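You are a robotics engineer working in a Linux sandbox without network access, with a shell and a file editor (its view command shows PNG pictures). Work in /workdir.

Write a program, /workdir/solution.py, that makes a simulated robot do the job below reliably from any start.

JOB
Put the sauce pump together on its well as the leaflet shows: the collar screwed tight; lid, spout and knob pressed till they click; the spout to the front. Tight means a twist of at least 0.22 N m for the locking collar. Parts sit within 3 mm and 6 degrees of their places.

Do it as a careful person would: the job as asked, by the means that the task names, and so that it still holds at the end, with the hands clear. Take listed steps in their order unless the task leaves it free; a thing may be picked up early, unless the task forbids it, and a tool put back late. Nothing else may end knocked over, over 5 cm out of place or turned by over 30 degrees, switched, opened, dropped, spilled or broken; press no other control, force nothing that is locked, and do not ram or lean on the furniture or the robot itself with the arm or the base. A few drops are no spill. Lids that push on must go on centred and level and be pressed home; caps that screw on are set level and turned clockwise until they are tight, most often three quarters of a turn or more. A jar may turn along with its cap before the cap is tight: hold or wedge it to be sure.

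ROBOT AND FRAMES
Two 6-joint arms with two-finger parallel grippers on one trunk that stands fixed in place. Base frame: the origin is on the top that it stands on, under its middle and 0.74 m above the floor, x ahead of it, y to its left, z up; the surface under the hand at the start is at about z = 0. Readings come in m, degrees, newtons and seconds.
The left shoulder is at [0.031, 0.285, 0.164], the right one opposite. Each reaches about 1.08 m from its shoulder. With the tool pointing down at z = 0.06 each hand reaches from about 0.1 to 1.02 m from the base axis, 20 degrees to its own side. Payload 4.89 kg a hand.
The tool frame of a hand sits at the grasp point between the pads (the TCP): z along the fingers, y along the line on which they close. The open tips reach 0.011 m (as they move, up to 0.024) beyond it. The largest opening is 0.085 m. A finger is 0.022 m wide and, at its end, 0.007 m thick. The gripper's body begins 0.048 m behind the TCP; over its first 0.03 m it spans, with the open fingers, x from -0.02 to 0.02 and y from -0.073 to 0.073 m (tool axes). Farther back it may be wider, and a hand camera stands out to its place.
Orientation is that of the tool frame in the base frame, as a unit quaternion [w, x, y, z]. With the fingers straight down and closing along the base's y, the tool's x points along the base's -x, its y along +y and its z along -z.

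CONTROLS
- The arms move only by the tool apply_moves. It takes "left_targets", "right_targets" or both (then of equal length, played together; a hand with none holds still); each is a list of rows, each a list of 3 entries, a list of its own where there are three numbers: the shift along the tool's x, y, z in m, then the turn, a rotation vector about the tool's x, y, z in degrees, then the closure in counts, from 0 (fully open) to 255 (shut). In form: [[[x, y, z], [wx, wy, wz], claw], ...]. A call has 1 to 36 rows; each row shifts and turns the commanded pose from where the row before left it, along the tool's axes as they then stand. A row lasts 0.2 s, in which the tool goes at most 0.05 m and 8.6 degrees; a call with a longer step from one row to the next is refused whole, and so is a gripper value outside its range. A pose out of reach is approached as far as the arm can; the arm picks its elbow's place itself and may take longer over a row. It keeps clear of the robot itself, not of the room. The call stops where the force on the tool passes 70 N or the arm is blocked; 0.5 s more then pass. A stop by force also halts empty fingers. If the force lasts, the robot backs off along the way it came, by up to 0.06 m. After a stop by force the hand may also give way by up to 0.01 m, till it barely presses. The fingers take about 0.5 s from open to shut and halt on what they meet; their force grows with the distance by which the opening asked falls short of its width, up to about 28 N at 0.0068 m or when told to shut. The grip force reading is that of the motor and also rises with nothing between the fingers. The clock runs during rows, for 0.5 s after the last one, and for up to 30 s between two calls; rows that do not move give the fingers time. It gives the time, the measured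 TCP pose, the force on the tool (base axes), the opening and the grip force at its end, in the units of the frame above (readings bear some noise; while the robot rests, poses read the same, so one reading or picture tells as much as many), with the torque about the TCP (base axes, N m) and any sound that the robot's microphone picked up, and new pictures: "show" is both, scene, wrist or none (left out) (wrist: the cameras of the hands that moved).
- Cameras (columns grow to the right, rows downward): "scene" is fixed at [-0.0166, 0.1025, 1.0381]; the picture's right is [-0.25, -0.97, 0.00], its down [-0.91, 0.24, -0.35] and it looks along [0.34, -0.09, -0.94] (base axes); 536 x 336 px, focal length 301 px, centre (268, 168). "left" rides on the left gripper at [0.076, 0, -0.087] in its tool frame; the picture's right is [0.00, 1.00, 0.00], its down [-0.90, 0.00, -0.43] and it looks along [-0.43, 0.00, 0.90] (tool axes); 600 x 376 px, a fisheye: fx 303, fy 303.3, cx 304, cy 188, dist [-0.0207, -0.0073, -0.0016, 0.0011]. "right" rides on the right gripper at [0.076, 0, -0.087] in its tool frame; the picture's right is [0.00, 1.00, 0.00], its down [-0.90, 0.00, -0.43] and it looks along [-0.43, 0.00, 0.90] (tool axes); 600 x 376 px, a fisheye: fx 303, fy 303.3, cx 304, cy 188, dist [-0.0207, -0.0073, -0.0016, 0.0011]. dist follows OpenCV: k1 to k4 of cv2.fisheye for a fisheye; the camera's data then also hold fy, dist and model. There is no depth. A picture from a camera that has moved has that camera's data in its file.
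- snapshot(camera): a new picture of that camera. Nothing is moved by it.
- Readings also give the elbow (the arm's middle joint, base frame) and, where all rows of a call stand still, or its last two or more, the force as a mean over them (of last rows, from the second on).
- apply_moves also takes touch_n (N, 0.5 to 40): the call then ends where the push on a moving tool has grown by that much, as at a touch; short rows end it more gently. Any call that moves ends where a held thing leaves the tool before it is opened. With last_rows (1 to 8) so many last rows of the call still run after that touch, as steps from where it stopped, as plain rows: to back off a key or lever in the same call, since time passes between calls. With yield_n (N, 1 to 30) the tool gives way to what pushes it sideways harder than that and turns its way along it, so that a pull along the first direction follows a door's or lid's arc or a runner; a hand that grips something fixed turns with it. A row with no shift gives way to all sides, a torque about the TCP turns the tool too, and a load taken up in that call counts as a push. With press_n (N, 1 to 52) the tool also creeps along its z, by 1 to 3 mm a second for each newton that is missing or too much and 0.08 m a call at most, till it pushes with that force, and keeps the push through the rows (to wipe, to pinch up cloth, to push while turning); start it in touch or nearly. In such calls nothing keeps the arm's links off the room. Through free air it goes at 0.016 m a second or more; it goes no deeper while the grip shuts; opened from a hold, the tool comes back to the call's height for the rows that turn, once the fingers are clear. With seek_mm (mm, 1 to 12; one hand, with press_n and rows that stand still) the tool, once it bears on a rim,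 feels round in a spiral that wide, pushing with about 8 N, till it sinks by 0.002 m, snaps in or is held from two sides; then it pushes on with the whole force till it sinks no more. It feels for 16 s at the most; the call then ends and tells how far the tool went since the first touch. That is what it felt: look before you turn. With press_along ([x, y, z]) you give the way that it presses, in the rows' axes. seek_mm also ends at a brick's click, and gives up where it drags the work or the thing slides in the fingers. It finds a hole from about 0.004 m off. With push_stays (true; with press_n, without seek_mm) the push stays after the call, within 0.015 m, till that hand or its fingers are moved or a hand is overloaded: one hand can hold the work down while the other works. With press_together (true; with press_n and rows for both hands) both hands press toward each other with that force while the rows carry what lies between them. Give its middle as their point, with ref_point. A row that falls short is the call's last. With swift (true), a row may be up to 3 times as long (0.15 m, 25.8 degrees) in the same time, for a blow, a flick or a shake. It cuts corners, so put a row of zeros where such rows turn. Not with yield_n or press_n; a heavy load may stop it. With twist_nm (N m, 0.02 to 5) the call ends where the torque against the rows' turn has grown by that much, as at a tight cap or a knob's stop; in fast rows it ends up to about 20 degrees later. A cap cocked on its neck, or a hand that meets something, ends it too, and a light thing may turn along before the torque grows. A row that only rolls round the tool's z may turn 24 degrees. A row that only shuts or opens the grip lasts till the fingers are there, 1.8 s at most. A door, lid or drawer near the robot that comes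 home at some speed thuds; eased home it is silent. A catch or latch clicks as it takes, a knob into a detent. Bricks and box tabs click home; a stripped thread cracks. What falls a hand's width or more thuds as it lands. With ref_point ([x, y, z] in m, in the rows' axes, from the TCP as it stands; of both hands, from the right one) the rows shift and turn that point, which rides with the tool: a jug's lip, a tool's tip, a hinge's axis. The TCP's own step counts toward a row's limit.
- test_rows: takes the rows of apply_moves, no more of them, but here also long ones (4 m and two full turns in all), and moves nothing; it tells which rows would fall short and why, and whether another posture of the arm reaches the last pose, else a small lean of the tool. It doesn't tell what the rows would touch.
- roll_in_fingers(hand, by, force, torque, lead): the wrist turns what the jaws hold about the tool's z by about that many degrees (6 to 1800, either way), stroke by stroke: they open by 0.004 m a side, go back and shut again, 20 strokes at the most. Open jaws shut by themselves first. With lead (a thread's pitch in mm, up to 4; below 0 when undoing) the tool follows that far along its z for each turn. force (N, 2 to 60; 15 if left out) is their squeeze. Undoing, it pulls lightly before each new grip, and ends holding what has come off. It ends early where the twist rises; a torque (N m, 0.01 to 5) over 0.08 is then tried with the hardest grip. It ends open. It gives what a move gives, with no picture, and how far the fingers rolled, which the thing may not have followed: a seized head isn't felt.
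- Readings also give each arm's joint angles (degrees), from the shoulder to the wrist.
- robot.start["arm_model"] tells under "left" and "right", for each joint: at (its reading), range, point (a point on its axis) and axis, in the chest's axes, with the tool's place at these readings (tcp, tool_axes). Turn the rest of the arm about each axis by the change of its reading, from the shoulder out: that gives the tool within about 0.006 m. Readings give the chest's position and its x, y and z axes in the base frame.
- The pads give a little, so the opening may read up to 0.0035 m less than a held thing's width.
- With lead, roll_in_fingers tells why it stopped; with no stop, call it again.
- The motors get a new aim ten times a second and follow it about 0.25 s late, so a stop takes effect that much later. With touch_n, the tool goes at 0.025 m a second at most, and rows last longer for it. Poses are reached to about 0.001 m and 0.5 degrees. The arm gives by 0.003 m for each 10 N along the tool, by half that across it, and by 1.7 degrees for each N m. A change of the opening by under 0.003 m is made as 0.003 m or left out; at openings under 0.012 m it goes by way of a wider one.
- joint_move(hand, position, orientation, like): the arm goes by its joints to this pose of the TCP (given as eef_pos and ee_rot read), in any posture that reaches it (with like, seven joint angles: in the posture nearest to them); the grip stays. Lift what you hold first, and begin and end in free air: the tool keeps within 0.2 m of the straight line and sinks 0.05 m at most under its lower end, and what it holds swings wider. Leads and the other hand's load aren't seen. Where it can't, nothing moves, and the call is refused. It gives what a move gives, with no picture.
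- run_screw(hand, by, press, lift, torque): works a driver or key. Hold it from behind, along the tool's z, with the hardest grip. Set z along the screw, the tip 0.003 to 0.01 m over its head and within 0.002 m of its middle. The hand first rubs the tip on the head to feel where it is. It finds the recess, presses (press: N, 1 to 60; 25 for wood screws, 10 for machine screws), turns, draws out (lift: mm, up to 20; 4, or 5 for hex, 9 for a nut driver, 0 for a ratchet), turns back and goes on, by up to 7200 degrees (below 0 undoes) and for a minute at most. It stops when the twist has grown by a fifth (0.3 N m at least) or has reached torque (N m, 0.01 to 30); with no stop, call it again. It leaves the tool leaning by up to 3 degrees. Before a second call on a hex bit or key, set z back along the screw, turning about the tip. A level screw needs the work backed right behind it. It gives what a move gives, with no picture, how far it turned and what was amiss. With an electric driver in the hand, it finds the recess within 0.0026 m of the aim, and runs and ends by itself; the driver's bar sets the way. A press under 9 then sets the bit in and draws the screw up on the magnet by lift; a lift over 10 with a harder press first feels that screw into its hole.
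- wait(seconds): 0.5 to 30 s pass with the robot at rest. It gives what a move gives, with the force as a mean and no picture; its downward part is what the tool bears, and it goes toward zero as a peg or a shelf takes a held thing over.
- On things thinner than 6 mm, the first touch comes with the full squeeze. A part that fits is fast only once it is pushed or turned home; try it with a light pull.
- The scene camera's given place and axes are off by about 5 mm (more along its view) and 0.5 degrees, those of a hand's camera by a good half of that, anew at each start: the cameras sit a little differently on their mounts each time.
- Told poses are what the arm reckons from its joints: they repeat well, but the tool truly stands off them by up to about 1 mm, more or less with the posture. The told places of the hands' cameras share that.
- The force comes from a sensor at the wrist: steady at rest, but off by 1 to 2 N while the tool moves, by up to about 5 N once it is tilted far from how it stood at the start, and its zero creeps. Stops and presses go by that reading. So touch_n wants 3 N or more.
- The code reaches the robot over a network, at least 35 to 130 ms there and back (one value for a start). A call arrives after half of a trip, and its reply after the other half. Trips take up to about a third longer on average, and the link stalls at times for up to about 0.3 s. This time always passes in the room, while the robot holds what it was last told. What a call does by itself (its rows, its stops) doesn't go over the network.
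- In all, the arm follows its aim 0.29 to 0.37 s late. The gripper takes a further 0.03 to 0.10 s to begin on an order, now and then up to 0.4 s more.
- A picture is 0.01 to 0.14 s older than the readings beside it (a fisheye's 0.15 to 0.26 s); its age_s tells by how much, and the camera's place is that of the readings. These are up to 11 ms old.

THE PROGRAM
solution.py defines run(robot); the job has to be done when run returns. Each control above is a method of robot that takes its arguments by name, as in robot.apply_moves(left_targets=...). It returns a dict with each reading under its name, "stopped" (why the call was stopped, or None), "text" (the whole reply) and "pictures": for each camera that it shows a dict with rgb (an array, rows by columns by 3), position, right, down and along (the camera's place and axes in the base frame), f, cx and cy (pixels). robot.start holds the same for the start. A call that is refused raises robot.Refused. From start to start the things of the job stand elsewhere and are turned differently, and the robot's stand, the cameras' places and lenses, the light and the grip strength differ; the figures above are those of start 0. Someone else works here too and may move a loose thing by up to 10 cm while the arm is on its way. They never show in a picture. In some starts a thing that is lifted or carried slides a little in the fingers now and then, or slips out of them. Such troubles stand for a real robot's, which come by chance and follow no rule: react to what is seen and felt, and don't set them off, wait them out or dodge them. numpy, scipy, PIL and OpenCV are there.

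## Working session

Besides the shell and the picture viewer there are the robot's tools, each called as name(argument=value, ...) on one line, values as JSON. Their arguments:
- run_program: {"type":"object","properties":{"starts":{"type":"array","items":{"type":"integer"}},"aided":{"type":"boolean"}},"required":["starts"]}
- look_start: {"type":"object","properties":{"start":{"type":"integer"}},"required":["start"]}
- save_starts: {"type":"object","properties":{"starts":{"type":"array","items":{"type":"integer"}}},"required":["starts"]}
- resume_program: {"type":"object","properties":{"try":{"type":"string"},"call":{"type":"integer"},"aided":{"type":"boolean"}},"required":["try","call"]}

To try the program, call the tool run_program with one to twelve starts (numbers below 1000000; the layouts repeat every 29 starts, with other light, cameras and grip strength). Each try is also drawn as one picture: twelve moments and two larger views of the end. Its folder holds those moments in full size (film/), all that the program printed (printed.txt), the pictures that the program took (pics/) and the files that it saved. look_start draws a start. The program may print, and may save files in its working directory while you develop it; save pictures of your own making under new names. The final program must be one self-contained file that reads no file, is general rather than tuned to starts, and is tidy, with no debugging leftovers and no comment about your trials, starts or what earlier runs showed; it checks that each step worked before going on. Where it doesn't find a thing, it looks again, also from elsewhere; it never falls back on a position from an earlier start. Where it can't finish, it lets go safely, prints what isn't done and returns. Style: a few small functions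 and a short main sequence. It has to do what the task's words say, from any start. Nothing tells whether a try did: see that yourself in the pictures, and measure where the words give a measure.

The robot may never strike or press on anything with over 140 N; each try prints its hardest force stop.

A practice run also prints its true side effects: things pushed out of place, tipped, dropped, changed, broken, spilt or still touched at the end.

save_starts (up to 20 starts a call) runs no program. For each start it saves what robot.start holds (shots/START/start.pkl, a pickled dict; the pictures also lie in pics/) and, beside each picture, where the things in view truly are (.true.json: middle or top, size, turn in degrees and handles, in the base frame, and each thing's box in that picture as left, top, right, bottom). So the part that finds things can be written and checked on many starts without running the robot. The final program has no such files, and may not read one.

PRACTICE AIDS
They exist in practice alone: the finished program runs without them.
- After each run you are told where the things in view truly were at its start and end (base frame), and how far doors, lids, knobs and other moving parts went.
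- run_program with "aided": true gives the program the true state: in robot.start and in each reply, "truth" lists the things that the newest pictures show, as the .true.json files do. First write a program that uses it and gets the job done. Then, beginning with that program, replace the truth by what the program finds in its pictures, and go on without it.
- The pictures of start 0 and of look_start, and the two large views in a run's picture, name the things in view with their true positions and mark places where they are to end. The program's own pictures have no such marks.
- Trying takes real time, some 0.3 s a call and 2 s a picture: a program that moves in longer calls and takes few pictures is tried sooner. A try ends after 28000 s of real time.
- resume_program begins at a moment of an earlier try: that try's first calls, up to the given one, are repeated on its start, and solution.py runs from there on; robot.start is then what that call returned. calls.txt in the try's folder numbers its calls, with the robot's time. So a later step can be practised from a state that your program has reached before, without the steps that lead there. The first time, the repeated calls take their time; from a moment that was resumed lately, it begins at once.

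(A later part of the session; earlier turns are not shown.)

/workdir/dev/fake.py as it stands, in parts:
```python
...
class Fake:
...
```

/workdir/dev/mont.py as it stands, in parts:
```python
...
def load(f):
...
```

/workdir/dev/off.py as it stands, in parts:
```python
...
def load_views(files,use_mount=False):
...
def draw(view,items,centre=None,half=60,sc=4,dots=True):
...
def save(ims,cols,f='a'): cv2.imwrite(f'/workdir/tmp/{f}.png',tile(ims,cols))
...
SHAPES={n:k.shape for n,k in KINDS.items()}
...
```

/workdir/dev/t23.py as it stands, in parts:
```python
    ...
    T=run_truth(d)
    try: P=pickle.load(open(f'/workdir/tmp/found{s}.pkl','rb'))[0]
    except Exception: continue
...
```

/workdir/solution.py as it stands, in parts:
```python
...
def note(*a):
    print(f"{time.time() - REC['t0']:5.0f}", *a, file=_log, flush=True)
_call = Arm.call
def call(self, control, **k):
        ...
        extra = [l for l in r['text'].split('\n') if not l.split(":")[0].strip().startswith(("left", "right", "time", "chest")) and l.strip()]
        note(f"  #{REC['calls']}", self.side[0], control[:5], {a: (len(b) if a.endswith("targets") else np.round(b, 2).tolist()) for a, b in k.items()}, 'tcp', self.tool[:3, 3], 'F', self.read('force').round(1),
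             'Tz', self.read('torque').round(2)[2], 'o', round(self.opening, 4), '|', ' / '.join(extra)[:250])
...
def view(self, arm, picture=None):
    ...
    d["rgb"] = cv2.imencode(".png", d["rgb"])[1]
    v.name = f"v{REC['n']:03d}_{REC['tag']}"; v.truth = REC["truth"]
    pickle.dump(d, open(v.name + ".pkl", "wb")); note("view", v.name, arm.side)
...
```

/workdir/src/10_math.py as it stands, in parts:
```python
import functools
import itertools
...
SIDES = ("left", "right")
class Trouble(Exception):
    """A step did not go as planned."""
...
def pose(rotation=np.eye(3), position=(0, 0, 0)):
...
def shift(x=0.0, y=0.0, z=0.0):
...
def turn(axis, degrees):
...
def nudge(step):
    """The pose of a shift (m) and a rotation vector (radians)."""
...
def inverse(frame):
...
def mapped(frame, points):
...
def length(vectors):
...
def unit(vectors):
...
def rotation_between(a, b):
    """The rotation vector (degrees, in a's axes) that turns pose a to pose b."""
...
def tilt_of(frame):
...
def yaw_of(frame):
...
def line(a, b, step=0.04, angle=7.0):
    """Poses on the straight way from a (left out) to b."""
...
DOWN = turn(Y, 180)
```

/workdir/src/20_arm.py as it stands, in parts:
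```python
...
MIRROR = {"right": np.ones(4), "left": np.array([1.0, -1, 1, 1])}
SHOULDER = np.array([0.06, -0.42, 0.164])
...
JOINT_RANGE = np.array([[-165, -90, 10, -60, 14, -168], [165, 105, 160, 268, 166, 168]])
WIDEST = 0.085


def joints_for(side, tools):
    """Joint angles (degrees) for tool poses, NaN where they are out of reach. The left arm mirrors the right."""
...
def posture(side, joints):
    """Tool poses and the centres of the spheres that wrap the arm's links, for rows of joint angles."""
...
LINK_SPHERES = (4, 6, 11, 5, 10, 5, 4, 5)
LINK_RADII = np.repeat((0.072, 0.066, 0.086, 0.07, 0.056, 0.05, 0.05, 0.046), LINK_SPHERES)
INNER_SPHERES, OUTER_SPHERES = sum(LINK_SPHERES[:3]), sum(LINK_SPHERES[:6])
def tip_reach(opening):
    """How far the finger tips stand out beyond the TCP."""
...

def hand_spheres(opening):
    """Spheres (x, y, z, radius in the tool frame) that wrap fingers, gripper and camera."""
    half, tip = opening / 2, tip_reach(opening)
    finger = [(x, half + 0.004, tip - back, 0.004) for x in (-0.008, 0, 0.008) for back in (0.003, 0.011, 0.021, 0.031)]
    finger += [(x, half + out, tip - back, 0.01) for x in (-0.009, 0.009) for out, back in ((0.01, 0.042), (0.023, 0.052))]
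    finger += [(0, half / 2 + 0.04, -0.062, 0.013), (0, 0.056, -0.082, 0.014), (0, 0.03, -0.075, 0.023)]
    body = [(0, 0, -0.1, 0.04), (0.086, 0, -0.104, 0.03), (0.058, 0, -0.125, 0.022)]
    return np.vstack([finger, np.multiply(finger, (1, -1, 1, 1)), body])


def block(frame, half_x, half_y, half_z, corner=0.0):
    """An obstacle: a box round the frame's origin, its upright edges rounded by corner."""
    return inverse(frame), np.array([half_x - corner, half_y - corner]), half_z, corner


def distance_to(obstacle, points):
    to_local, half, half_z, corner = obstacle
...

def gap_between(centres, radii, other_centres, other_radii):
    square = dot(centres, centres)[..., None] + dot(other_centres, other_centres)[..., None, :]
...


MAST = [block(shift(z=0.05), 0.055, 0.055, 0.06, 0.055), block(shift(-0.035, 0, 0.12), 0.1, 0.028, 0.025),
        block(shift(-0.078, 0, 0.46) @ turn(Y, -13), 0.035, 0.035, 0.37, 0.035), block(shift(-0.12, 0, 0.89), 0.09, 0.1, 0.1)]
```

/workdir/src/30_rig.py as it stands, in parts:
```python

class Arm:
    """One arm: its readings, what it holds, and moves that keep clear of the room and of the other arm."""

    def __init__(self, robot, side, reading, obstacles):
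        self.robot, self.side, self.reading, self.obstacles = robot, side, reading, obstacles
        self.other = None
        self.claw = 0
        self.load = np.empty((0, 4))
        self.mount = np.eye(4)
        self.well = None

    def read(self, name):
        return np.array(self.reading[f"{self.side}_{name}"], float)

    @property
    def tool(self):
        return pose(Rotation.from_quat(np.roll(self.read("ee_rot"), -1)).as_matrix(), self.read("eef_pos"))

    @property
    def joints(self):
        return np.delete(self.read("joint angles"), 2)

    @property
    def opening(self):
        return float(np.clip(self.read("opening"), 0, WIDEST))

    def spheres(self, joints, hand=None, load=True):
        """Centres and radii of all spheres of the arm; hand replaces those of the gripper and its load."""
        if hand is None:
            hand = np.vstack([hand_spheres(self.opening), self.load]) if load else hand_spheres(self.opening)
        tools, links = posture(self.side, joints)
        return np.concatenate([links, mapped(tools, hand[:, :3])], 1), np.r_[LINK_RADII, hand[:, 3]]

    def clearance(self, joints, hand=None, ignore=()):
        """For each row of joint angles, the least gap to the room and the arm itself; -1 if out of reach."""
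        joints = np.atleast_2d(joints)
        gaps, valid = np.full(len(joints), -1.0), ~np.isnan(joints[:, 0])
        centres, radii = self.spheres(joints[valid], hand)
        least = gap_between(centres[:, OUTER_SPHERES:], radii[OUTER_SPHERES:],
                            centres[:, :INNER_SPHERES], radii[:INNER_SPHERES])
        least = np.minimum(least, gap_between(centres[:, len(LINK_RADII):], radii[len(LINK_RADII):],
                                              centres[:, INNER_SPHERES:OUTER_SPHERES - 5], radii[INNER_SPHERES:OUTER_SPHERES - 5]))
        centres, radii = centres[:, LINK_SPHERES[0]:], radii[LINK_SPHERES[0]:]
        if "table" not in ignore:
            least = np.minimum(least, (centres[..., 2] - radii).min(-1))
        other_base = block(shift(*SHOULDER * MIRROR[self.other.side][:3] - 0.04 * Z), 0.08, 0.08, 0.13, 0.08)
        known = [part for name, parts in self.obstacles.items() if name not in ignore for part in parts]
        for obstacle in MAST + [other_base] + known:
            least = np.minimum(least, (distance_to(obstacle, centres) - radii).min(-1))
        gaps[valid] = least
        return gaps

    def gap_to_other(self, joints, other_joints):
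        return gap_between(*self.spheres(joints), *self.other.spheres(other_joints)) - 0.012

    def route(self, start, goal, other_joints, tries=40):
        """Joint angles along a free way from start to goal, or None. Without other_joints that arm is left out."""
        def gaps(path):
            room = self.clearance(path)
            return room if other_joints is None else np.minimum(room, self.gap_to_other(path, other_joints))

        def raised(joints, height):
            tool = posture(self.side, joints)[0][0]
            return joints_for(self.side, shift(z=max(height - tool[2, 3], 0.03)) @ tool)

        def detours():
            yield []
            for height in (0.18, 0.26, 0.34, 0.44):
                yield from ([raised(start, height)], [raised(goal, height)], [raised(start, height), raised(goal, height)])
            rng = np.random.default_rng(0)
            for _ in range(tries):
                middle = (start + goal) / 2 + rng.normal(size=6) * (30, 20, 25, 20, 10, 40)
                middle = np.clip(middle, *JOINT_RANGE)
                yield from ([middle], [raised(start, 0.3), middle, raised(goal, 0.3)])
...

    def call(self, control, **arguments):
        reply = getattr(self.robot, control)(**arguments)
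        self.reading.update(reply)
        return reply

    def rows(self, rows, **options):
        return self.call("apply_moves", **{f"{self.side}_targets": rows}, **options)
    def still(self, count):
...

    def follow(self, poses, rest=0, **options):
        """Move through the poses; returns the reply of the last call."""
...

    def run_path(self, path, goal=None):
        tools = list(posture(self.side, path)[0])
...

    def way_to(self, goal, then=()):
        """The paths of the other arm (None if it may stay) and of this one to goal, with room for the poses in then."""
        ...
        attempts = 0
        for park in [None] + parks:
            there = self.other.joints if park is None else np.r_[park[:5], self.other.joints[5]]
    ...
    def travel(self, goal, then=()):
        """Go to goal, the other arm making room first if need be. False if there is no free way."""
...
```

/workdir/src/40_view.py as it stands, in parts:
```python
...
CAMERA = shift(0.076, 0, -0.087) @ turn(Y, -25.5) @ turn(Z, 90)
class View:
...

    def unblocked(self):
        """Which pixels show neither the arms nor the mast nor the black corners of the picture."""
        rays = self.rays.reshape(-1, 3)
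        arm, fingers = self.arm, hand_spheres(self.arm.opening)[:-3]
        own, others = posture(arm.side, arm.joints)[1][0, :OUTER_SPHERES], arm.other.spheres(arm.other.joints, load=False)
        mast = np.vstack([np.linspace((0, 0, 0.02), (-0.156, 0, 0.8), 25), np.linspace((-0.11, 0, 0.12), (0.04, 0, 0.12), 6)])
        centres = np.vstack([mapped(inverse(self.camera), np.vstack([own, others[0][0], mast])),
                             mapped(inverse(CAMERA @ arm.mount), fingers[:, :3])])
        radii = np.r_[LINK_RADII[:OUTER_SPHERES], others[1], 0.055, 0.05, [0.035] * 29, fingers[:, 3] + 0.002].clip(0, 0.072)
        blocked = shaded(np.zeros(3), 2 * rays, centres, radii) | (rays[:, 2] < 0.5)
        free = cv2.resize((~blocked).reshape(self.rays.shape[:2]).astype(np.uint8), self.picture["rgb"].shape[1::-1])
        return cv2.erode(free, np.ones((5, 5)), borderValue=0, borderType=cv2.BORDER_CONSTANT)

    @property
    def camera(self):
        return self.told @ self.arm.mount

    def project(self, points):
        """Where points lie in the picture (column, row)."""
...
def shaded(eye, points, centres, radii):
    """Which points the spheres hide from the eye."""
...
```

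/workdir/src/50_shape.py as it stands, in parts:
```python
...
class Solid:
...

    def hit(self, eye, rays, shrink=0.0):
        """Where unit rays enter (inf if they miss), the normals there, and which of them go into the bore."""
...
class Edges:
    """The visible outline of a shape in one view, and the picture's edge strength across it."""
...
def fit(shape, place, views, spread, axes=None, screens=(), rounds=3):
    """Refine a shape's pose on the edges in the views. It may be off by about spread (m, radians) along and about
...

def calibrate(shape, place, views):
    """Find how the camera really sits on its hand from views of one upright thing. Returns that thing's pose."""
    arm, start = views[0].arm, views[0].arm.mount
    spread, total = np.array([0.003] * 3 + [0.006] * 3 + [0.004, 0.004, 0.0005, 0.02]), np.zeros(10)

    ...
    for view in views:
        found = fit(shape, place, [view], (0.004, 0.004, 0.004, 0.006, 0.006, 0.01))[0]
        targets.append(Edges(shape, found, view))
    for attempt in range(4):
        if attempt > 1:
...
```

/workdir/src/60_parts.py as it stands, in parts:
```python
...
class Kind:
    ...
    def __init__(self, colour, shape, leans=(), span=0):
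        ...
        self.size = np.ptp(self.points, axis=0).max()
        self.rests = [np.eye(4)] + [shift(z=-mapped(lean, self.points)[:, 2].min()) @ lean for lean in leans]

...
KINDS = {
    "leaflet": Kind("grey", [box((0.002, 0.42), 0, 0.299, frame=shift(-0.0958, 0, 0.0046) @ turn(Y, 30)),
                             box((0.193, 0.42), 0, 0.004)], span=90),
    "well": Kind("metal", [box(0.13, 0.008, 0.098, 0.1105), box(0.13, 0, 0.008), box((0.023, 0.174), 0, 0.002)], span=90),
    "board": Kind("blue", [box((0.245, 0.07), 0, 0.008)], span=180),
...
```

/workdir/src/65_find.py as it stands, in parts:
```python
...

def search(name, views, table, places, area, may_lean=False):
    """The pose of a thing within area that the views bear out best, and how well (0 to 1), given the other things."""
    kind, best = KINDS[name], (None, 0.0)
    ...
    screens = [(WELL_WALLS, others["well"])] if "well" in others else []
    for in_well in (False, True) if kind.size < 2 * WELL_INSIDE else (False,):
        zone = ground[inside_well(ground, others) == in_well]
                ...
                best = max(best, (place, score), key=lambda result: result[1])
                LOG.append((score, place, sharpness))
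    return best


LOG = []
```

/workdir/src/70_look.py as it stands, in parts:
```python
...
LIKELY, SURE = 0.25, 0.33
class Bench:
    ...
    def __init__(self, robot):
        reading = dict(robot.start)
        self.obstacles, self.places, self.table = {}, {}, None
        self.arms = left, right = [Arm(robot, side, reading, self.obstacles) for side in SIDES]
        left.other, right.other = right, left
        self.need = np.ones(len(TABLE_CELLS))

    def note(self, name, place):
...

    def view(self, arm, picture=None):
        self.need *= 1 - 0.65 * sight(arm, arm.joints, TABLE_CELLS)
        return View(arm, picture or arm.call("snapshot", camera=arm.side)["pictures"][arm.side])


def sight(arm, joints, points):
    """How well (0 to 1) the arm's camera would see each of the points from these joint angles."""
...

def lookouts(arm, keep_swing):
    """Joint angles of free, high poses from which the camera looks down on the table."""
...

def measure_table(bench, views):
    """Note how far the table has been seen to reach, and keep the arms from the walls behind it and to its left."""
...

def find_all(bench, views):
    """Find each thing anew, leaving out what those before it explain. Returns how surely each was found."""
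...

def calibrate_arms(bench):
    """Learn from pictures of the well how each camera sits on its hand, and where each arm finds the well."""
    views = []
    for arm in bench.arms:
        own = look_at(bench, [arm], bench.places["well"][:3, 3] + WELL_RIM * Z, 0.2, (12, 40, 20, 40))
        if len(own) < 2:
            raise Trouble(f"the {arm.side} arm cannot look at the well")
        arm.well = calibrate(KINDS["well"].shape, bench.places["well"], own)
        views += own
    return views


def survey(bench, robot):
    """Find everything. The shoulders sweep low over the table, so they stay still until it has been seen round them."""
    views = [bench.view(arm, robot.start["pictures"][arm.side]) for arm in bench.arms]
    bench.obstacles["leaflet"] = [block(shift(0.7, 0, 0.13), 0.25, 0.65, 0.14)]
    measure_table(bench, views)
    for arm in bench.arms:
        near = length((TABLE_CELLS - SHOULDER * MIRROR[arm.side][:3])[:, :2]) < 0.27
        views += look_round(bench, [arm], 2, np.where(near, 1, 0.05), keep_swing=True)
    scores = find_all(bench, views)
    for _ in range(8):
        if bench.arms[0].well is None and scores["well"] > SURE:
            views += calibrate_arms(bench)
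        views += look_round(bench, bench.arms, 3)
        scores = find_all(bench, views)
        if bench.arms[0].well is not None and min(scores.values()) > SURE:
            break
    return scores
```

View /workdir/tmp/a.png

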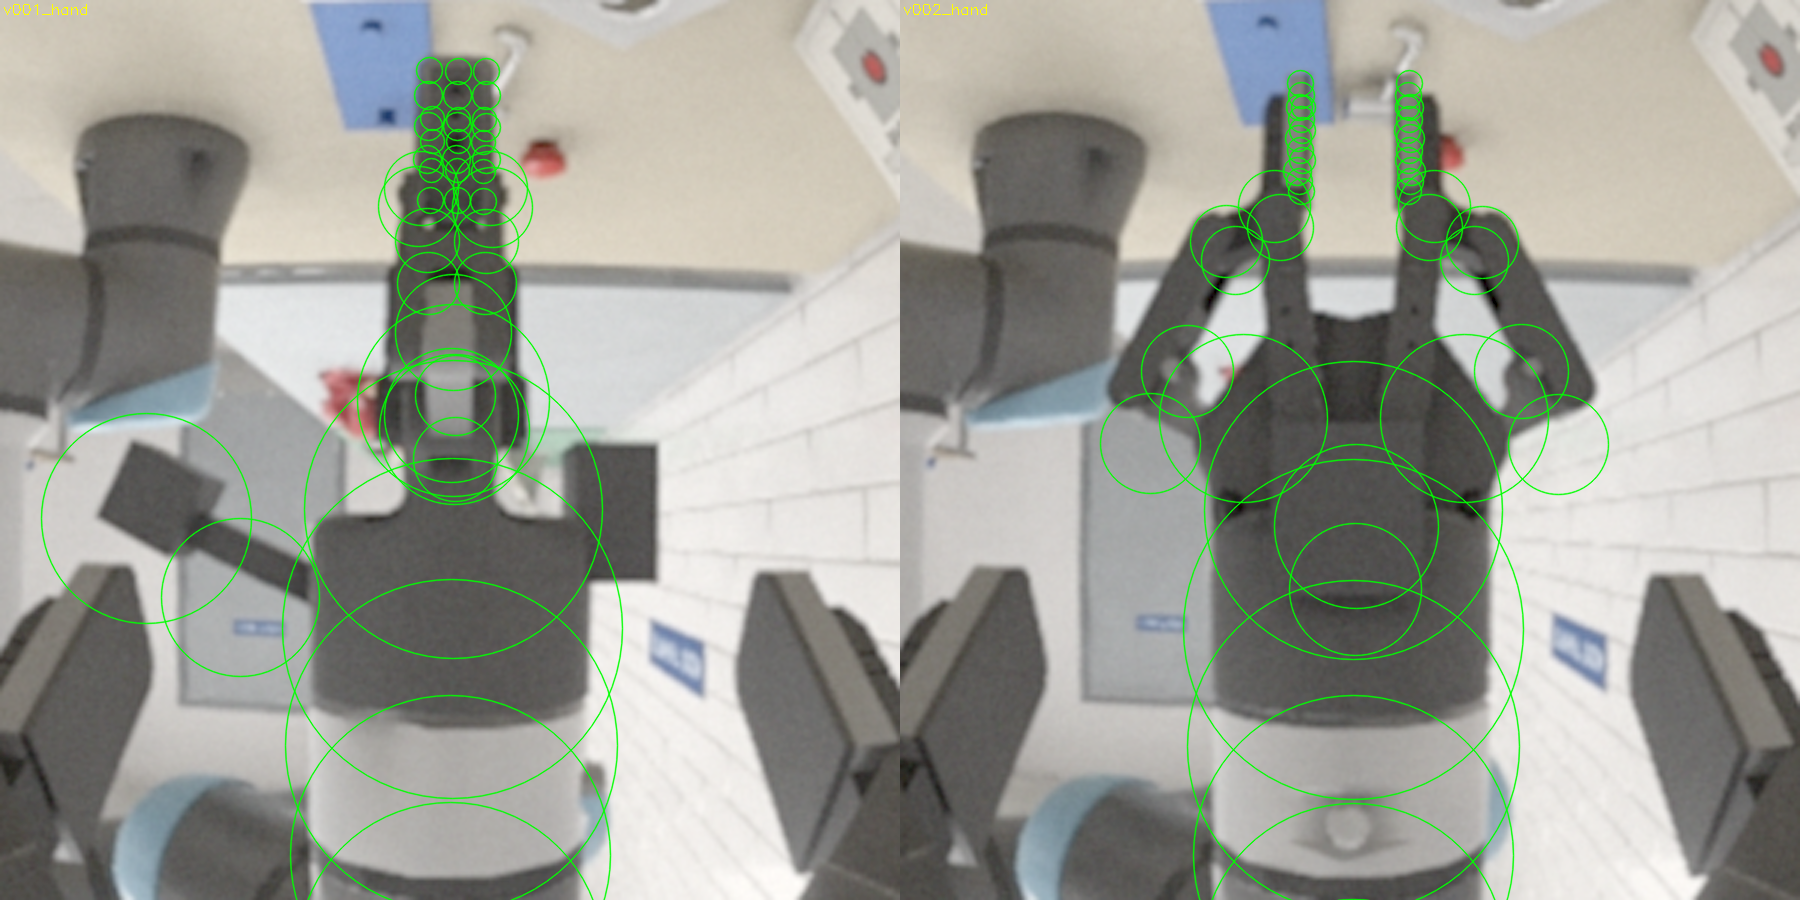

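```bash
cd /workdir
cat dev/e3.py | tail -12
python3 - <<'EOF'
import re
p='/workdir/src/20_arm.py'; s=open(p).read()
a=s.index('def hand_spheres'); b=s.index('def block')
s=s[:a]+'''def hand_spheres(opening):
    """Spheres (x, y, z, radius in the tool frame) that wrap the fingers, their links, the palm and, last, what is bolted on."""
    half, tip = opening / 2, tip_reach(opening)
    crank = np.radians(33) - np.arcsin((half - 0.0057) / 0.0575)
    knuckle = (0.0306 + 0.032 * np.cos(crank), 0.032 * np.sin(crank) - 0.083)
    chains = [((half + 0.0035, tip - 0.0035), (half + 0.0035, tip - 0.0035), 1, 0.0035, (-0.008, 0, 0.008)),
              ((half + 0.0068, tip - 0.012), (half + 0.0068, tip - 0.034), 4, 0.0068, (-0.0055, 0.0055)),
              ((half + 0.009, tip - 0.043), (0.018, -0.06), 3, 0.008, (-0.01, 0.01)),
              ((half + 0.026, tip - 0.0485), knuckle, 8, 0.006, (-0.0095, 0.0095)),
              ((0.007, -0.066), (0.028, -0.082), 2, 0.018, (0,))]
    gripper = [(x, side * y, z, radius) for first, last, count, radius, offsets in chains
               for y, z in np.linspace(first, last, count) for x in offsets for side in (1, -1)]
    return np.array(gripper + [(0, 0, -0.1, 0.03), (0.083, 0, -0.1, 0.025), (0.052, 0, -0.116, 0.016), (-0.043, 0, -0.099, 0.02)])


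'''+s[b:]
a=s.index('def gap_between')
s=s[:a]+'''def gap_to(obstacles, centres, radii):
    """For each row of spheres, the least gap to the obstacles, or ROOMY if that is less."""
    gaps, middle = np.full(len(centres), ROOMY), centres.mean(0)
    reach = length(centres - middle).max(0) + radii + ROOMY
    for obstacle in obstacles:
        near = distance_to(obstacle, middle) < reach
        if near.any():
            gaps = np.minimum(gaps, (distance_to(obstacle, centres[:, near]) - radii[near]).min(-1))
    return gaps


'''+s[a:]
s=s.replace("WIDEST = 0.085\n","WIDEST, ROOMY = 0.085, 0.025\n")
open(p,'w').write(s)

p='/workdir/src/30_rig.py'; s=open(p).read()
a=s.index('    def clearance'); b=s.index('    def call')
s=s[:a]+'''    def clearance(self, joints, hand=None, ignore=()):
        """For each row of joint angles, the least gap to the room and the arm itself; -1 if out of reach."""
        joints = np.atleast_2d(joints)
        gaps, valid = np.full(len(joints), -1.0), ~np.isnan(joints[:, 0])
        if valid.any():
            centres, radii = self.spheres(joints[valid], hand)
            other_base = block(shift(*SHOULDER * MIRROR[self.other.side][:3] - 0.04 * Z), 0.08, 0.08, 0.13, 0.08)
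            known = [part for name, parts in self.obstacles.items() if name not in ignore for part in parts]
            inner, forearm = slice(INNER_SPHERES), slice(INNER_SPHERES, OUTER_SPHERES - 5)
            outer, gripper, moving = slice(OUTER_SPHERES, None), slice(len(LINK_RADII), None), slice(LINK_SPHERES[0], None)
            gaps[valid] = np.min([gap_between(centres[:, outer], radii[outer], centres[:, inner], radii[inner]),
                                  gap_between(centres[:, gripper], radii[gripper], centres[:, forearm], radii[forearm]),
                                  gap_to([*MAST, other_base, *known], centres[:, moving], radii[moving])], 0)
        return gaps

    def gap_to_other(self, joints, other_joints):
        return gap_between(*self.spheres(joints), *self.other.spheres(other_joints)) - 0.012

    def detours(self, start, goal, tries):
        """Ways (rows of joint angles) from start to goal: the straight one, higher ones, then some by chance."""
        def raised(joints, height):
            tool = posture(self.side, joints)[0][0]
            return joints_for(self.side, shift(z=max(height - tool[2, 3], 0.03)) @ tool)

        rng, options = np.random.default_rng(0), [[]]
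        for height in (0.2, 0.28, 0.36, 0.46):
            options += [[raised(start, height)], [raised(goal, height)], [raised(start, height), raised(goal, height)]]
        for _ in range(tries):
            middle = np.clip((start + goal) / 2 + rng.normal(size=6) * (30, 20, 25, 20, 10, 40), *JOINT_RANGE)
            options += [[middle], [raised(start, 0.3), middle, raised(goal, 0.3)]]
        for corners in ([start, *vias, goal] for vias in options if not np.isnan(vias).any()):
            yield np.vstack([np.linspace(a, b, 2 + int(np.abs((b - a) / (1.5, 1.5, 2, 3, 3, 6)).max()))
                             for a, b in zip(corners, corners[1:])])

    def route(self, start, goal, other_joints, tries=0):
        """Joint angles along a free way from start to goal, high and with room to spare if can be; or None."""
        best, best_grade = None, 0
        for count, path in enumerate(self.detours(start, goal, tries)):
            if best_grade == 4 or (best_grade and count > 12):
                break
            gaps = np.minimum(self.clearance(path), self.gap_to_other(path, other_joints))
            hand = self.spheres(path)[0][:, len(LINK_RADII):]
            lows, away = hand[..., 2].min(1), hand.mean(1)[:, None] - hand.mean(1)[[0, -1]]
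            needed = (gaps[[0, -1]] - 0.002 + 0.1 * length(away)).min(1)
            high = (lows > np.minimum((lows[[0, -1]] - 0.02 + 1.5 * length(away[..., :2])).min(1), 0.125)).all()
            grade = (gaps >= np.minimum(needed, 0.006)).all() * (1 + 2 * high + (gaps >= np.minimum(needed, 0.018)).all())
            if grade > best_grade:
                best, best_grade = path, grade
        return best

'''+s[b:]
s=s.replace("        self.well = None\n","")
open(p,'w').write(s)

p='/workdir/src/40_view.py'; s=open(p).read()
a=s.index('    def unblocked'); b=s.index('    @property')
s=s[:a]+'''    def unblocked(self):
        """Which pixels show neither the arms nor the mast nor the black corners of the picture."""
        arm, fingers = self.arm, hand_spheres(self.arm.opening)[:-4]
        own, others = posture(arm.side, arm.joints)[1][0, :OUTER_SPHERES], arm.other.spheres(arm.other.joints, load=False)
        mast = np.vstack([np.linspace((0, 0, 0.02), (-0.156, 0, 0.8), 25), np.linspace((-0.11, 0, 0.12), (0.04, 0, 0.12), 6)])
        centres = np.vstack([own, others[0][0], mast, mapped(self.told @ inverse(CAMERA), fingers[:, :3])]) - self.camera[:3, 3]
        radii = np.r_[LINK_RADII[:OUTER_SPHERES], others[1], 0.055, 0.05, [0.035] * 29, fingers[:, 3] + 0.0015].clip(0, 0.072)
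        free = cv2.resize((self.rays[..., 2] > 0.5).astype(np.uint8), self.picture["rgb"].shape[1::-1])
        angles = np.linspace(0, 2 * np.pi, 16, endpoint=False)[:, None]
        for centre, radius in zip(centres, radii):
            if length(centre) > radius and centre @ self.camera[:3, 2] > 0:
                across = unit(np.cross(centre, (0.6, 0.1, 0.8)))
                rim = np.cos(angles) * across + np.sin(angles) * np.cross(unit(centre), across)
                rim = centre + rim * radius / np.sqrt(1 - radius ** 2 / (centre @ centre))
                cv2.fillPoly(free, [self.project(self.camera[:3, 3] + rim).astype(np.int32)], 0)
        return cv2.erode(free, np.ones((5, 5)), borderValue=0, borderType=cv2.BORDER_CONSTANT)

'''+s[b:]
open(p,'w').write(s)

p='/workdir/src/50_shape.py'; s=open(p).read()
s=s.replace('''        found = fit(shape, place, [view], (0.004, 0.004, 0.004, 0.006, 0.006, 0.01))[0]
        targets.append(Edges(shape, found, view))
''','''        guesses = [shift(x, y) @ place for x, y in itertools.product((-0.009, 0, 0.009), repeat=2)]
        targets.append(Edges(shape, best_fit(shape, guesses, [view], (0.004, 0.004, 0.006, 0.006, 0.006, 0.01))[0], view))
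''')
s=s.replace('''def calibrate(''','''def best_fit(shape, guesses, views, spread, axes=None, screens=()):
    """Like fit, from the best of several first guesses."""
    rough = max((fit(shape, guess, views, spread, axes, screens, rounds=1) for guess in guesses), key=lambda result: result[1])
    return fit(shape, rough[0], views, spread, axes, screens)


def calibrate(''')
s=s.replace("spread, total = np.array([0.003] * 3 + [0.006] * 3","spread, total = np.array([0.004] * 3 + [0.006] * 3")
open(p,'w').write(s)
EOF
cat > dev/t25.py <<'EOF'
exec(open('/workdir/dev/off.py').read())
ims=[]
for d in sys.argv[1:]:
    fs=sorted(glob.glob(d+'/v*.pkl'))[6:14]
    P6=pickle.load(open(d+'/found06.pkl','rb'))
    t=time.time(); V=load_views(fs); print('view',(time.time()-t)/8)
    for own in (V[:4],V[4:]):
        t=time.time(); w=calibrate(SHAPES['well'],P6[0]['well'],own); m=own[0].arm.mount
        print(d,round(time.time()-t,1),m[:3,3],rotation_between(np.eye(4),m),w[:3,3],yaw_of(w),[round(fit(SHAPES['well'],w,[v],[1e-5]*6,rounds=1)[1],2) for v in own])
        for v in own:
            im=draw(v,[(SHAPES['well'],w)],sc=1); im[v.free==0]//=2; ims.append(im)
save(ims[:6],3)
EOF
python3 dev/t25.py runs/025_start20 runs/025_start16 runs/025_start27
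```

```text
    arm, pp = pick(arms, name, P[name], W @ shift(z=0.115))
    arm.travel(shift(z=0.1) @ pp, [pp]); snap(arm, name + '_over'); print('z for bottom at 0.115', pp[2, 3], arm.joints)
    lower(arm, 0.11, touch=3); snap(arm, name + '_in')
    press(arm, 6)
    for i in range(12):
        if not -140 < arm.joints[5] < 140:
            set_claw(arm, counts(0.062)); arm.rows([[[0, 0, 0], [0, 0, -24], arm.claw]] * 11 + arm.still(1)); say('regrip', arm, set_claw(arm, 255))
        r = arm.rows([[[0, 0, 0], [0, 0, 15], 255]] * 3 + arm.still(2), press_n=5, twist_nm=0.3)
        say(f'turn {arm.joints[5]}', arm, r)
        if r['stopped']: break
    release(arm, name, 0.09)
    watch(arms, (0.308, 0, 0.15), 'collar_in', 65, 0.18)
view 0.04691416025161743
runs/025_start20 0.8 [0.0031 0.0021 0.0032] [-0.2015  0.337   0.3361] [0.3081 0.2495 0.0005] -0.1283998381418275 [0.69, 0.55, 0.64, 0.54]
runs/025_start20 1.0 [-0.0028  0.0013 -0.007 ] [ 0.295  -0.2625 -0.0343] [0.3093 0.2501 0.0008] 0.03174269662115946 [0.67, 0.53, 0.65, 0.54]
view 0.050369322299957275
runs/025_start16 0.8 [-0.002   0.0056 -0.0004] [0.3418 0.1582 0.5353] [ 0.2583 -0.1996  0.0001] -0.11191050570037155 [0.69, 0.63, 0.66, 0.54]
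runs/025_start16 0.8 [-0.0001  0.0024 -0.0039] [ 0.1619  0.1475 -0.1532] [ 0.258  -0.2002  0.0001] 0.27972693647493324 [0.74, 0.63, 0.71, 0.65]
view 0.047348737716674805
runs/025_start27 0.7 [ 0.0016 -0.002  -0.0061] [-0.2197  0.1143  0.0373] [0.3085 0.1502 0.0006] 0.062374820507972044 [0.71, 0.63, 0.65, 0.66]
runs/025_start27 0.7 [ 0.0001  0.0002 -0.0012] [ 0.1992  0.0003 -0.1402] [ 0.3081  0.15   -0.0003] 0.16782247139176273 [0.71, 0.63, 0.59, 0.63]
```

View /workdir/tmp/a.png

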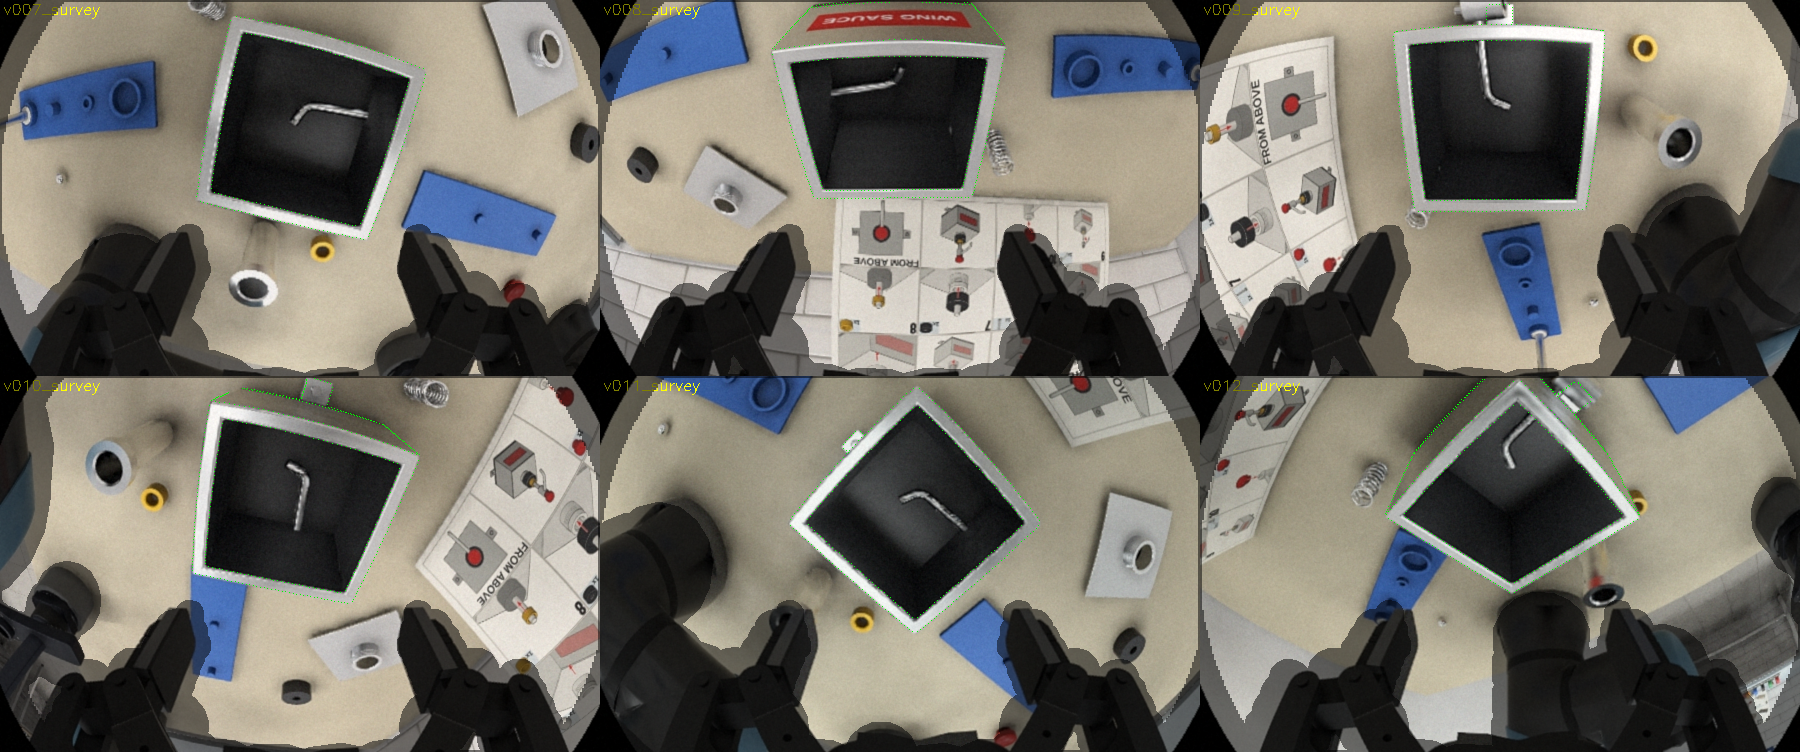

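```bash
cd /workdir && python3 - <<'EOF'
p='/workdir/src/30_rig.py'; s=open(p).read()
a=s.index('class Arm'); b=s.index('    def spheres')
s=s[:a]+'''class Arm:
    """One arm: its readings, what it holds, and moves that keep clear of the room and of the other arm."""

    def __init__(self, robot, side, reading, obstacles):
        self.robot, self.side, self.reading, self.obstacles = robot, side, reading, obstacles
        self.other, self.claw, self.clicked = None, 0, False
        self.part, self.held = None, None
        self.mount, self.offset = np.eye(4), np.eye(4)

    def read(self, name):
        return np.array(self.reading[f"{self.side}_{name}"], float)

    @property
    def tool(self):
        return self.offset @ pose(Rotation.from_quat(np.roll(self.read("ee_rot"), -1)).as_matrix(), self.read("eef_pos"))

    @property
    def joints(self):
        return np.delete(self.read("joint angles"), 2)

    @property
    def opening(self):
        return float(np.clip(self.read("opening"), 0, WIDEST))

'''+s[b:]
s=s.replace('''        if hand is None:
            hand = np.vstack([hand_spheres(self.opening), self.load]) if load else hand_spheres(self.opening)
''','''        if hand is None:
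            hand = hand_spheres(self.opening)
            if load and self.part:
                wrap = KINDS[self.part].spheres
                hand = np.vstack([hand, np.c_[mapped(self.held, wrap[:, :3]), wrap[:, 3]]])
''')
s=s.replace('''        self.reading.update(reply)
        return reply
''','''        self.reading.update(reply)
        self.clicked |= any(sound in reply["text"].partition("heard")[2] for sound in ("snap", "click"))
        return reply
''')
s=s.replace('''    def follow(self''','''    def open_to(self, opening):
        self.claw = int(np.clip(255 * (1 - opening / WIDEST), 0, 255))
        self.rows(self.still(3))

    def follow(self''')
s=s.replace('''    def run_path(''','''    def glide(self, goal, step=0.015, **options):
        """Move straight to goal."""
        return self.follow(line(self.tool, goal, step), rest=2, **options)

    def rise(self, height, step=0.015, **options):
        """Move straight up, or down if height is below 0."""
        return self.glide(shift(z=height) @ self.tool, step, **options)

    def run_path(''')
s=s.replace("        for park in [None] + parks:","        for park in [None] + parks * (self.other.part is None):")
open(p,'w').write(s)

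p='/workdir/src/40_view.py'; s=open(p).read()
s=s.replace("        return self.told @ self.arm.mount","        return self.arm.offset @ self.told @ self.arm.mount")
s=s.replace("mapped(self.told @ inverse(CAMERA), fingers[:, :3])]) - self.camera[:3, 3]","mapped(arm.tool, fingers[:, :3])]) - self.camera[:3, 3]")
open(p,'w').write(s)

p='/workdir/src/60_parts.py'; s=open(p).read()
s=s.replace('''        self.rests = [np.eye(4)]''','''        self.width = 2 * shape[0].half[0]
        self.spheres = np.vstack([solid.spheres() for solid in shape])
        self.rests = [np.eye(4)]''')
s+='''
# For each part in the leaflet's order: how low on it the fingers may grip, the height of its foot over the table
# when the hand has brought it down, and the height at which it ends.
Step = collections.namedtuple("Step", "floors brought seat clicks")
STEPS = {
    "lid": Step((0.013,), 0.0934, 0.092, True),
    "barrel": Step((0.083,), 0.0425, 0.0405, False),
    "ball": Step((0.002,), 0.1375, 0.042, False),
    "spring": Step((0.032,), 0.1075, 0.048, False),
    "plunger": Step((0.085,), 0.0985, 0.0985, False),
    "collar": Step((0.0125,), 0.125, 0.115, False),
    "ring": Step((0.002, 0.007), 0.14, 0.14, False),
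    "spout": Step((-0.004, 0.012), 0.1935, 0.188, True),
    "knob": Step((0.008, 0.013), 0.2235, 0.222, True),
}
'''
open(p,'w').write(s)
p='/workdir/src/10_math.py'; s=open(p).read()
s=s.replace("import functools","import collections\nimport functools")
open(p,'w').write(s)

p='/workdir/src/50_shape.py'; s=open(p).read()
s=s.replace('''    def hit(self''','''    def spheres(self):
        """Spheres (x, y, z, radius) that roughly fill it."""
        radius = max(self.half.min(), 0.008)
        inner = np.maximum(self.half - radius, 0)
        centres = np.array(list(itertools.product(*(np.linspace(-a, a, 1 + int(np.ceil(a / radius))) for a in inner))))
        return np.c_[mapped(self.frame, centres), np.full(len(centres), radius)]

    def hit(self''')
open(p,'w').write(s)

p='/workdir/src/65_find.py'; s=open(p).read()
s=s.replace('''def search(name, views, table, places, area, may_lean=False):
    """The pose of a thing within area that the views bear out best, and how well (0 to 1), given the other things."""''',
'''def search(name, views, table, places, area, may_lean=False):
    """The pose of a thing within area that the views bear out best, and how well (0 to 1), given the other things."""''')
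s=s.replace("                LOG.append((score, place, sharpness))\n","").replace("\n\nLOG = []\n","")
s=s.replace('''    for in_well in (False, True) if kind.size < 2 * WELL_INSIDE else (False,):''','''    for in_well in (False, True) if kind.size < 2 * WELL_INSIDE else (False,):''')
open(p,'w').write(s)

p='/workdir/src/70_look.py'; s=open(p).read()
s=s.replace("self.obstacles, self.places, self.table = {}, {}, None","self.obstacles, self.places, self.table = {\"table\": [block(shift(z=-1), 3, 3, 1)]}, {}, None")
s=s.replace("        self.need = np.ones(len(TABLE_CELLS))\n","        self.need, self.fitted = np.ones(len(TABLE_CELLS)), []\n")
a=s.index('def sight'); b=s.index('def lookouts')
s=s[:a]+'''def framing(arm, joints, points):
    """For rows of joint angles, how well (0 to 1) each of the points lies in the camera's picture."""
    cameras = posture(arm.side, joints)[0] @ CAMERA
    away = points - cameras[:, None, :3, 3]
    local = away @ cameras[:, :3, :3]
    across, down = np.moveaxis(unit(local[..., :2]), -1, 0) * np.degrees(np.arccos(unit(local)[..., 2]))
    good = (np.abs(across) < 49) & (down > -33) & (down < np.where(np.abs(across) < 12, 25, 6))
    return good * (unit(away)[..., 2] < -0.4) * np.clip((0.75 - length(away)) / 0.3, 0, 1)


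def sight(arm, joints, points):
    """Like framing for one row, but 0 for points that the arms, the mast or the well hide."""
    tools, links = posture(arm.side, joints)
    eye, framed = (tools[0] @ CAMERA)[:3, 3], framing(arm, joints, points)[0]
    good, (others, radii) = framed > 0, arm.other.spheres(arm.other.joints, load=False)
    radii = 1.1 * np.r_[LINK_RADII[:OUTER_SPHERES], radii].clip(0, 0.072)
    good[good] = ~shaded(eye, points[good], np.vstack([links[0, :OUTER_SPHERES], others[0]]), radii)
    rays = points[good, None] + unit(eye - points[good])[:, None] * np.arange(0.02, 0.25, 0.012)[:, None]
    good[good] = np.min([distance_to(part, rays).min(-1) for part in MAST[:3] + arm.obstacles.get("well", [])], 0) > 0.004
    return good * framed


'''+s[b:]
a=s.index('def lookouts'); b=s.index('def measure_table')
s=s[:a]+'''def lookouts(arm, need, keep_swing):
    """Joint angles of free, high poses from which the camera looks down on what is in need of a picture."""
    rng = np.random.default_rng()
    places, yaws, leans = (rng.uniform(low, high, (5000 if keep_swing else 600, np.size(low)))
                           for low, high in (((0.08, -0.7, 0.22), (0.6, 0.7, 0.38)), (-180, 180), (170, 200)))
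    tools = np.tile(np.eye(4), (len(places), 1, 1))
    tools[:, :3] = np.dstack([Rotation.from_euler("ZY", np.c_[yaws, leans], degrees=True).as_matrix(), places])
    joints = joints_for(arm.side, tools)
    joints = joints[np.abs(joints[:, 0] - arm.joints[0]) < (8 if keep_swing else 360)]
    joints[:, 0] = arm.joints[0] if keep_swing else joints[:, 0]
    joints = joints[np.minimum(arm.clearance(joints), arm.gap_to_other(joints, arm.other.joints)) > 0.012]
    return joints[np.argsort(-framing(arm, joints, TABLE_CELLS) @ need)[:50]]


def look_round(bench, arms, count, interest=1.0, keep_swing=False):
    """Take up to count pictures, each of as much as can be of the table's parts that are in need of one."""
    views = []
    for _ in range(count):
        need = bench.need * interest
        options = [(sight(arm, joints, TABLE_CELLS) @ need * (1 - effort(arm, joints) / 6), arm, joints)
                   for arm in arms for joints in lookouts(arm, need, keep_swing)]
        for _, arm, joints in sorted(options, key=lambda option: -option[0]):
            path = arm.route(arm.joints, joints, arm.other.joints)
            if path is not None and not (keep_swing and np.ptp(path[:, 0]) > 2):
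                arm.run_path(path)
                views.append(bench.view(arm))
                break
    return views


def effort(arm, joints):
    """How far the arm has to go to reach these joint angles; about 1 for a move across the table."""
    return np.abs((joints - arm.joints) / (100, 150, 150, 300, 300, 300)).sum(-1)


def look_at(bench, arms, point, distance, slants):
    """Take pictures of a point from nearby, one for each slant and each from another side, as far as can be."""
    views, around = [], point + 0.015 * np.array([0 * X, X, Y, -X, -Y])
    for slant in slants:
        taken, options = [unit(view.camera[:2, 3] - point[:2]) for view in views], []
        for arm, farther, steeper in itertools.product(arms, (0, 0.04, 0.09, 0.16), (0, 12, -12, 24)):
            tools = (shift(*point) @ YAWS @ DOWN @ turn(Y, steeper - slant) @ shift(z=-distance - farther)
                     @ turn(Y, 16) @ shift(*-CAMERA[:3, 3]))
            joints = joints_for(arm.side, tools)
            crowded = ~(arm.gap_to_other(joints, arm.other.joints) > 0.01)
            sameness = np.max([-YAWS[:, :2, 0] @ way for way in taken] + [np.zeros(len(YAWS))], 0)
            costs = effort(arm, joints) + 25 * farther + abs(steeper) / 15 + 4 * sameness + crowded
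            free = (arm.clearance(joints) > 0.008) & ~(crowded & bool(arm.other.part))
            options += [(cost, arm, tool, there) for cost, tool, there in zip(costs[free], tools[free], joints[free])]
        options = [(cost - 8 * (sight(arm, there, around) > 0) @ (0.6, 0.1, 0.1, 0.1, 0.1), arm, tool)
                   for cost, arm, tool, there in sorted(options, key=lambda option: option[0])[:200]]
        for _, arm, tool in sorted(options, key=lambda option: option[0])[:12]:
            if arm.travel(tool):
                views.append(bench.view(arm))
                break
    return views


'''+s[b:]
a=s.index('def calibrate_arms')
s=s[:a]+'''def calibrate_arms(bench):
    """Learn from pictures of the well how each camera sits on its hand, and how far the two arms disagree."""
    views, wells = [], []
    for arm in bench.arms:
        own = look_at(bench, [arm], bench.places["well"][:3, 3] + WELL_RIM * Z, 0.2, (12, 40, 20, 40))
        if len(own) < 2:
            raise Trouble(f"the {arm.side} arm cannot look at the well")
        wells.append(calibrate(KINDS["well"].shape, bench.places["well"], own))
        views += own
    middle = np.mean(wells, 0)[:3, 3] * (1, 1, 0)
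    for arm, well in zip(bench.arms, wells):
        arm.offset = shift(*middle - well[:3, 3])
    return views, shift(*middle) @ turn(Z, yaw_of(np.mean(wells, 0)))


def survey(bench, robot):
    """Find everything. The shoulders sweep low over the table, so they stay still until it has been seen round them."""
    views = [bench.view(arm, robot.start["pictures"][arm.side]) for arm in bench.arms]
    bench.obstacles["leaflet"] = [block(shift(0.7, 0, 0.13), 0.25, 0.65, 0.14)]
    measure_table(bench, views)
    for arm in bench.arms:
        near = length((TABLE_CELLS - SHOULDER * MIRROR[arm.side][:3])[:, :2]) < 0.27
        views += look_round(bench, [arm], 2, np.where(near, 1, 0.05), keep_swing=True)
    for _ in range(4):
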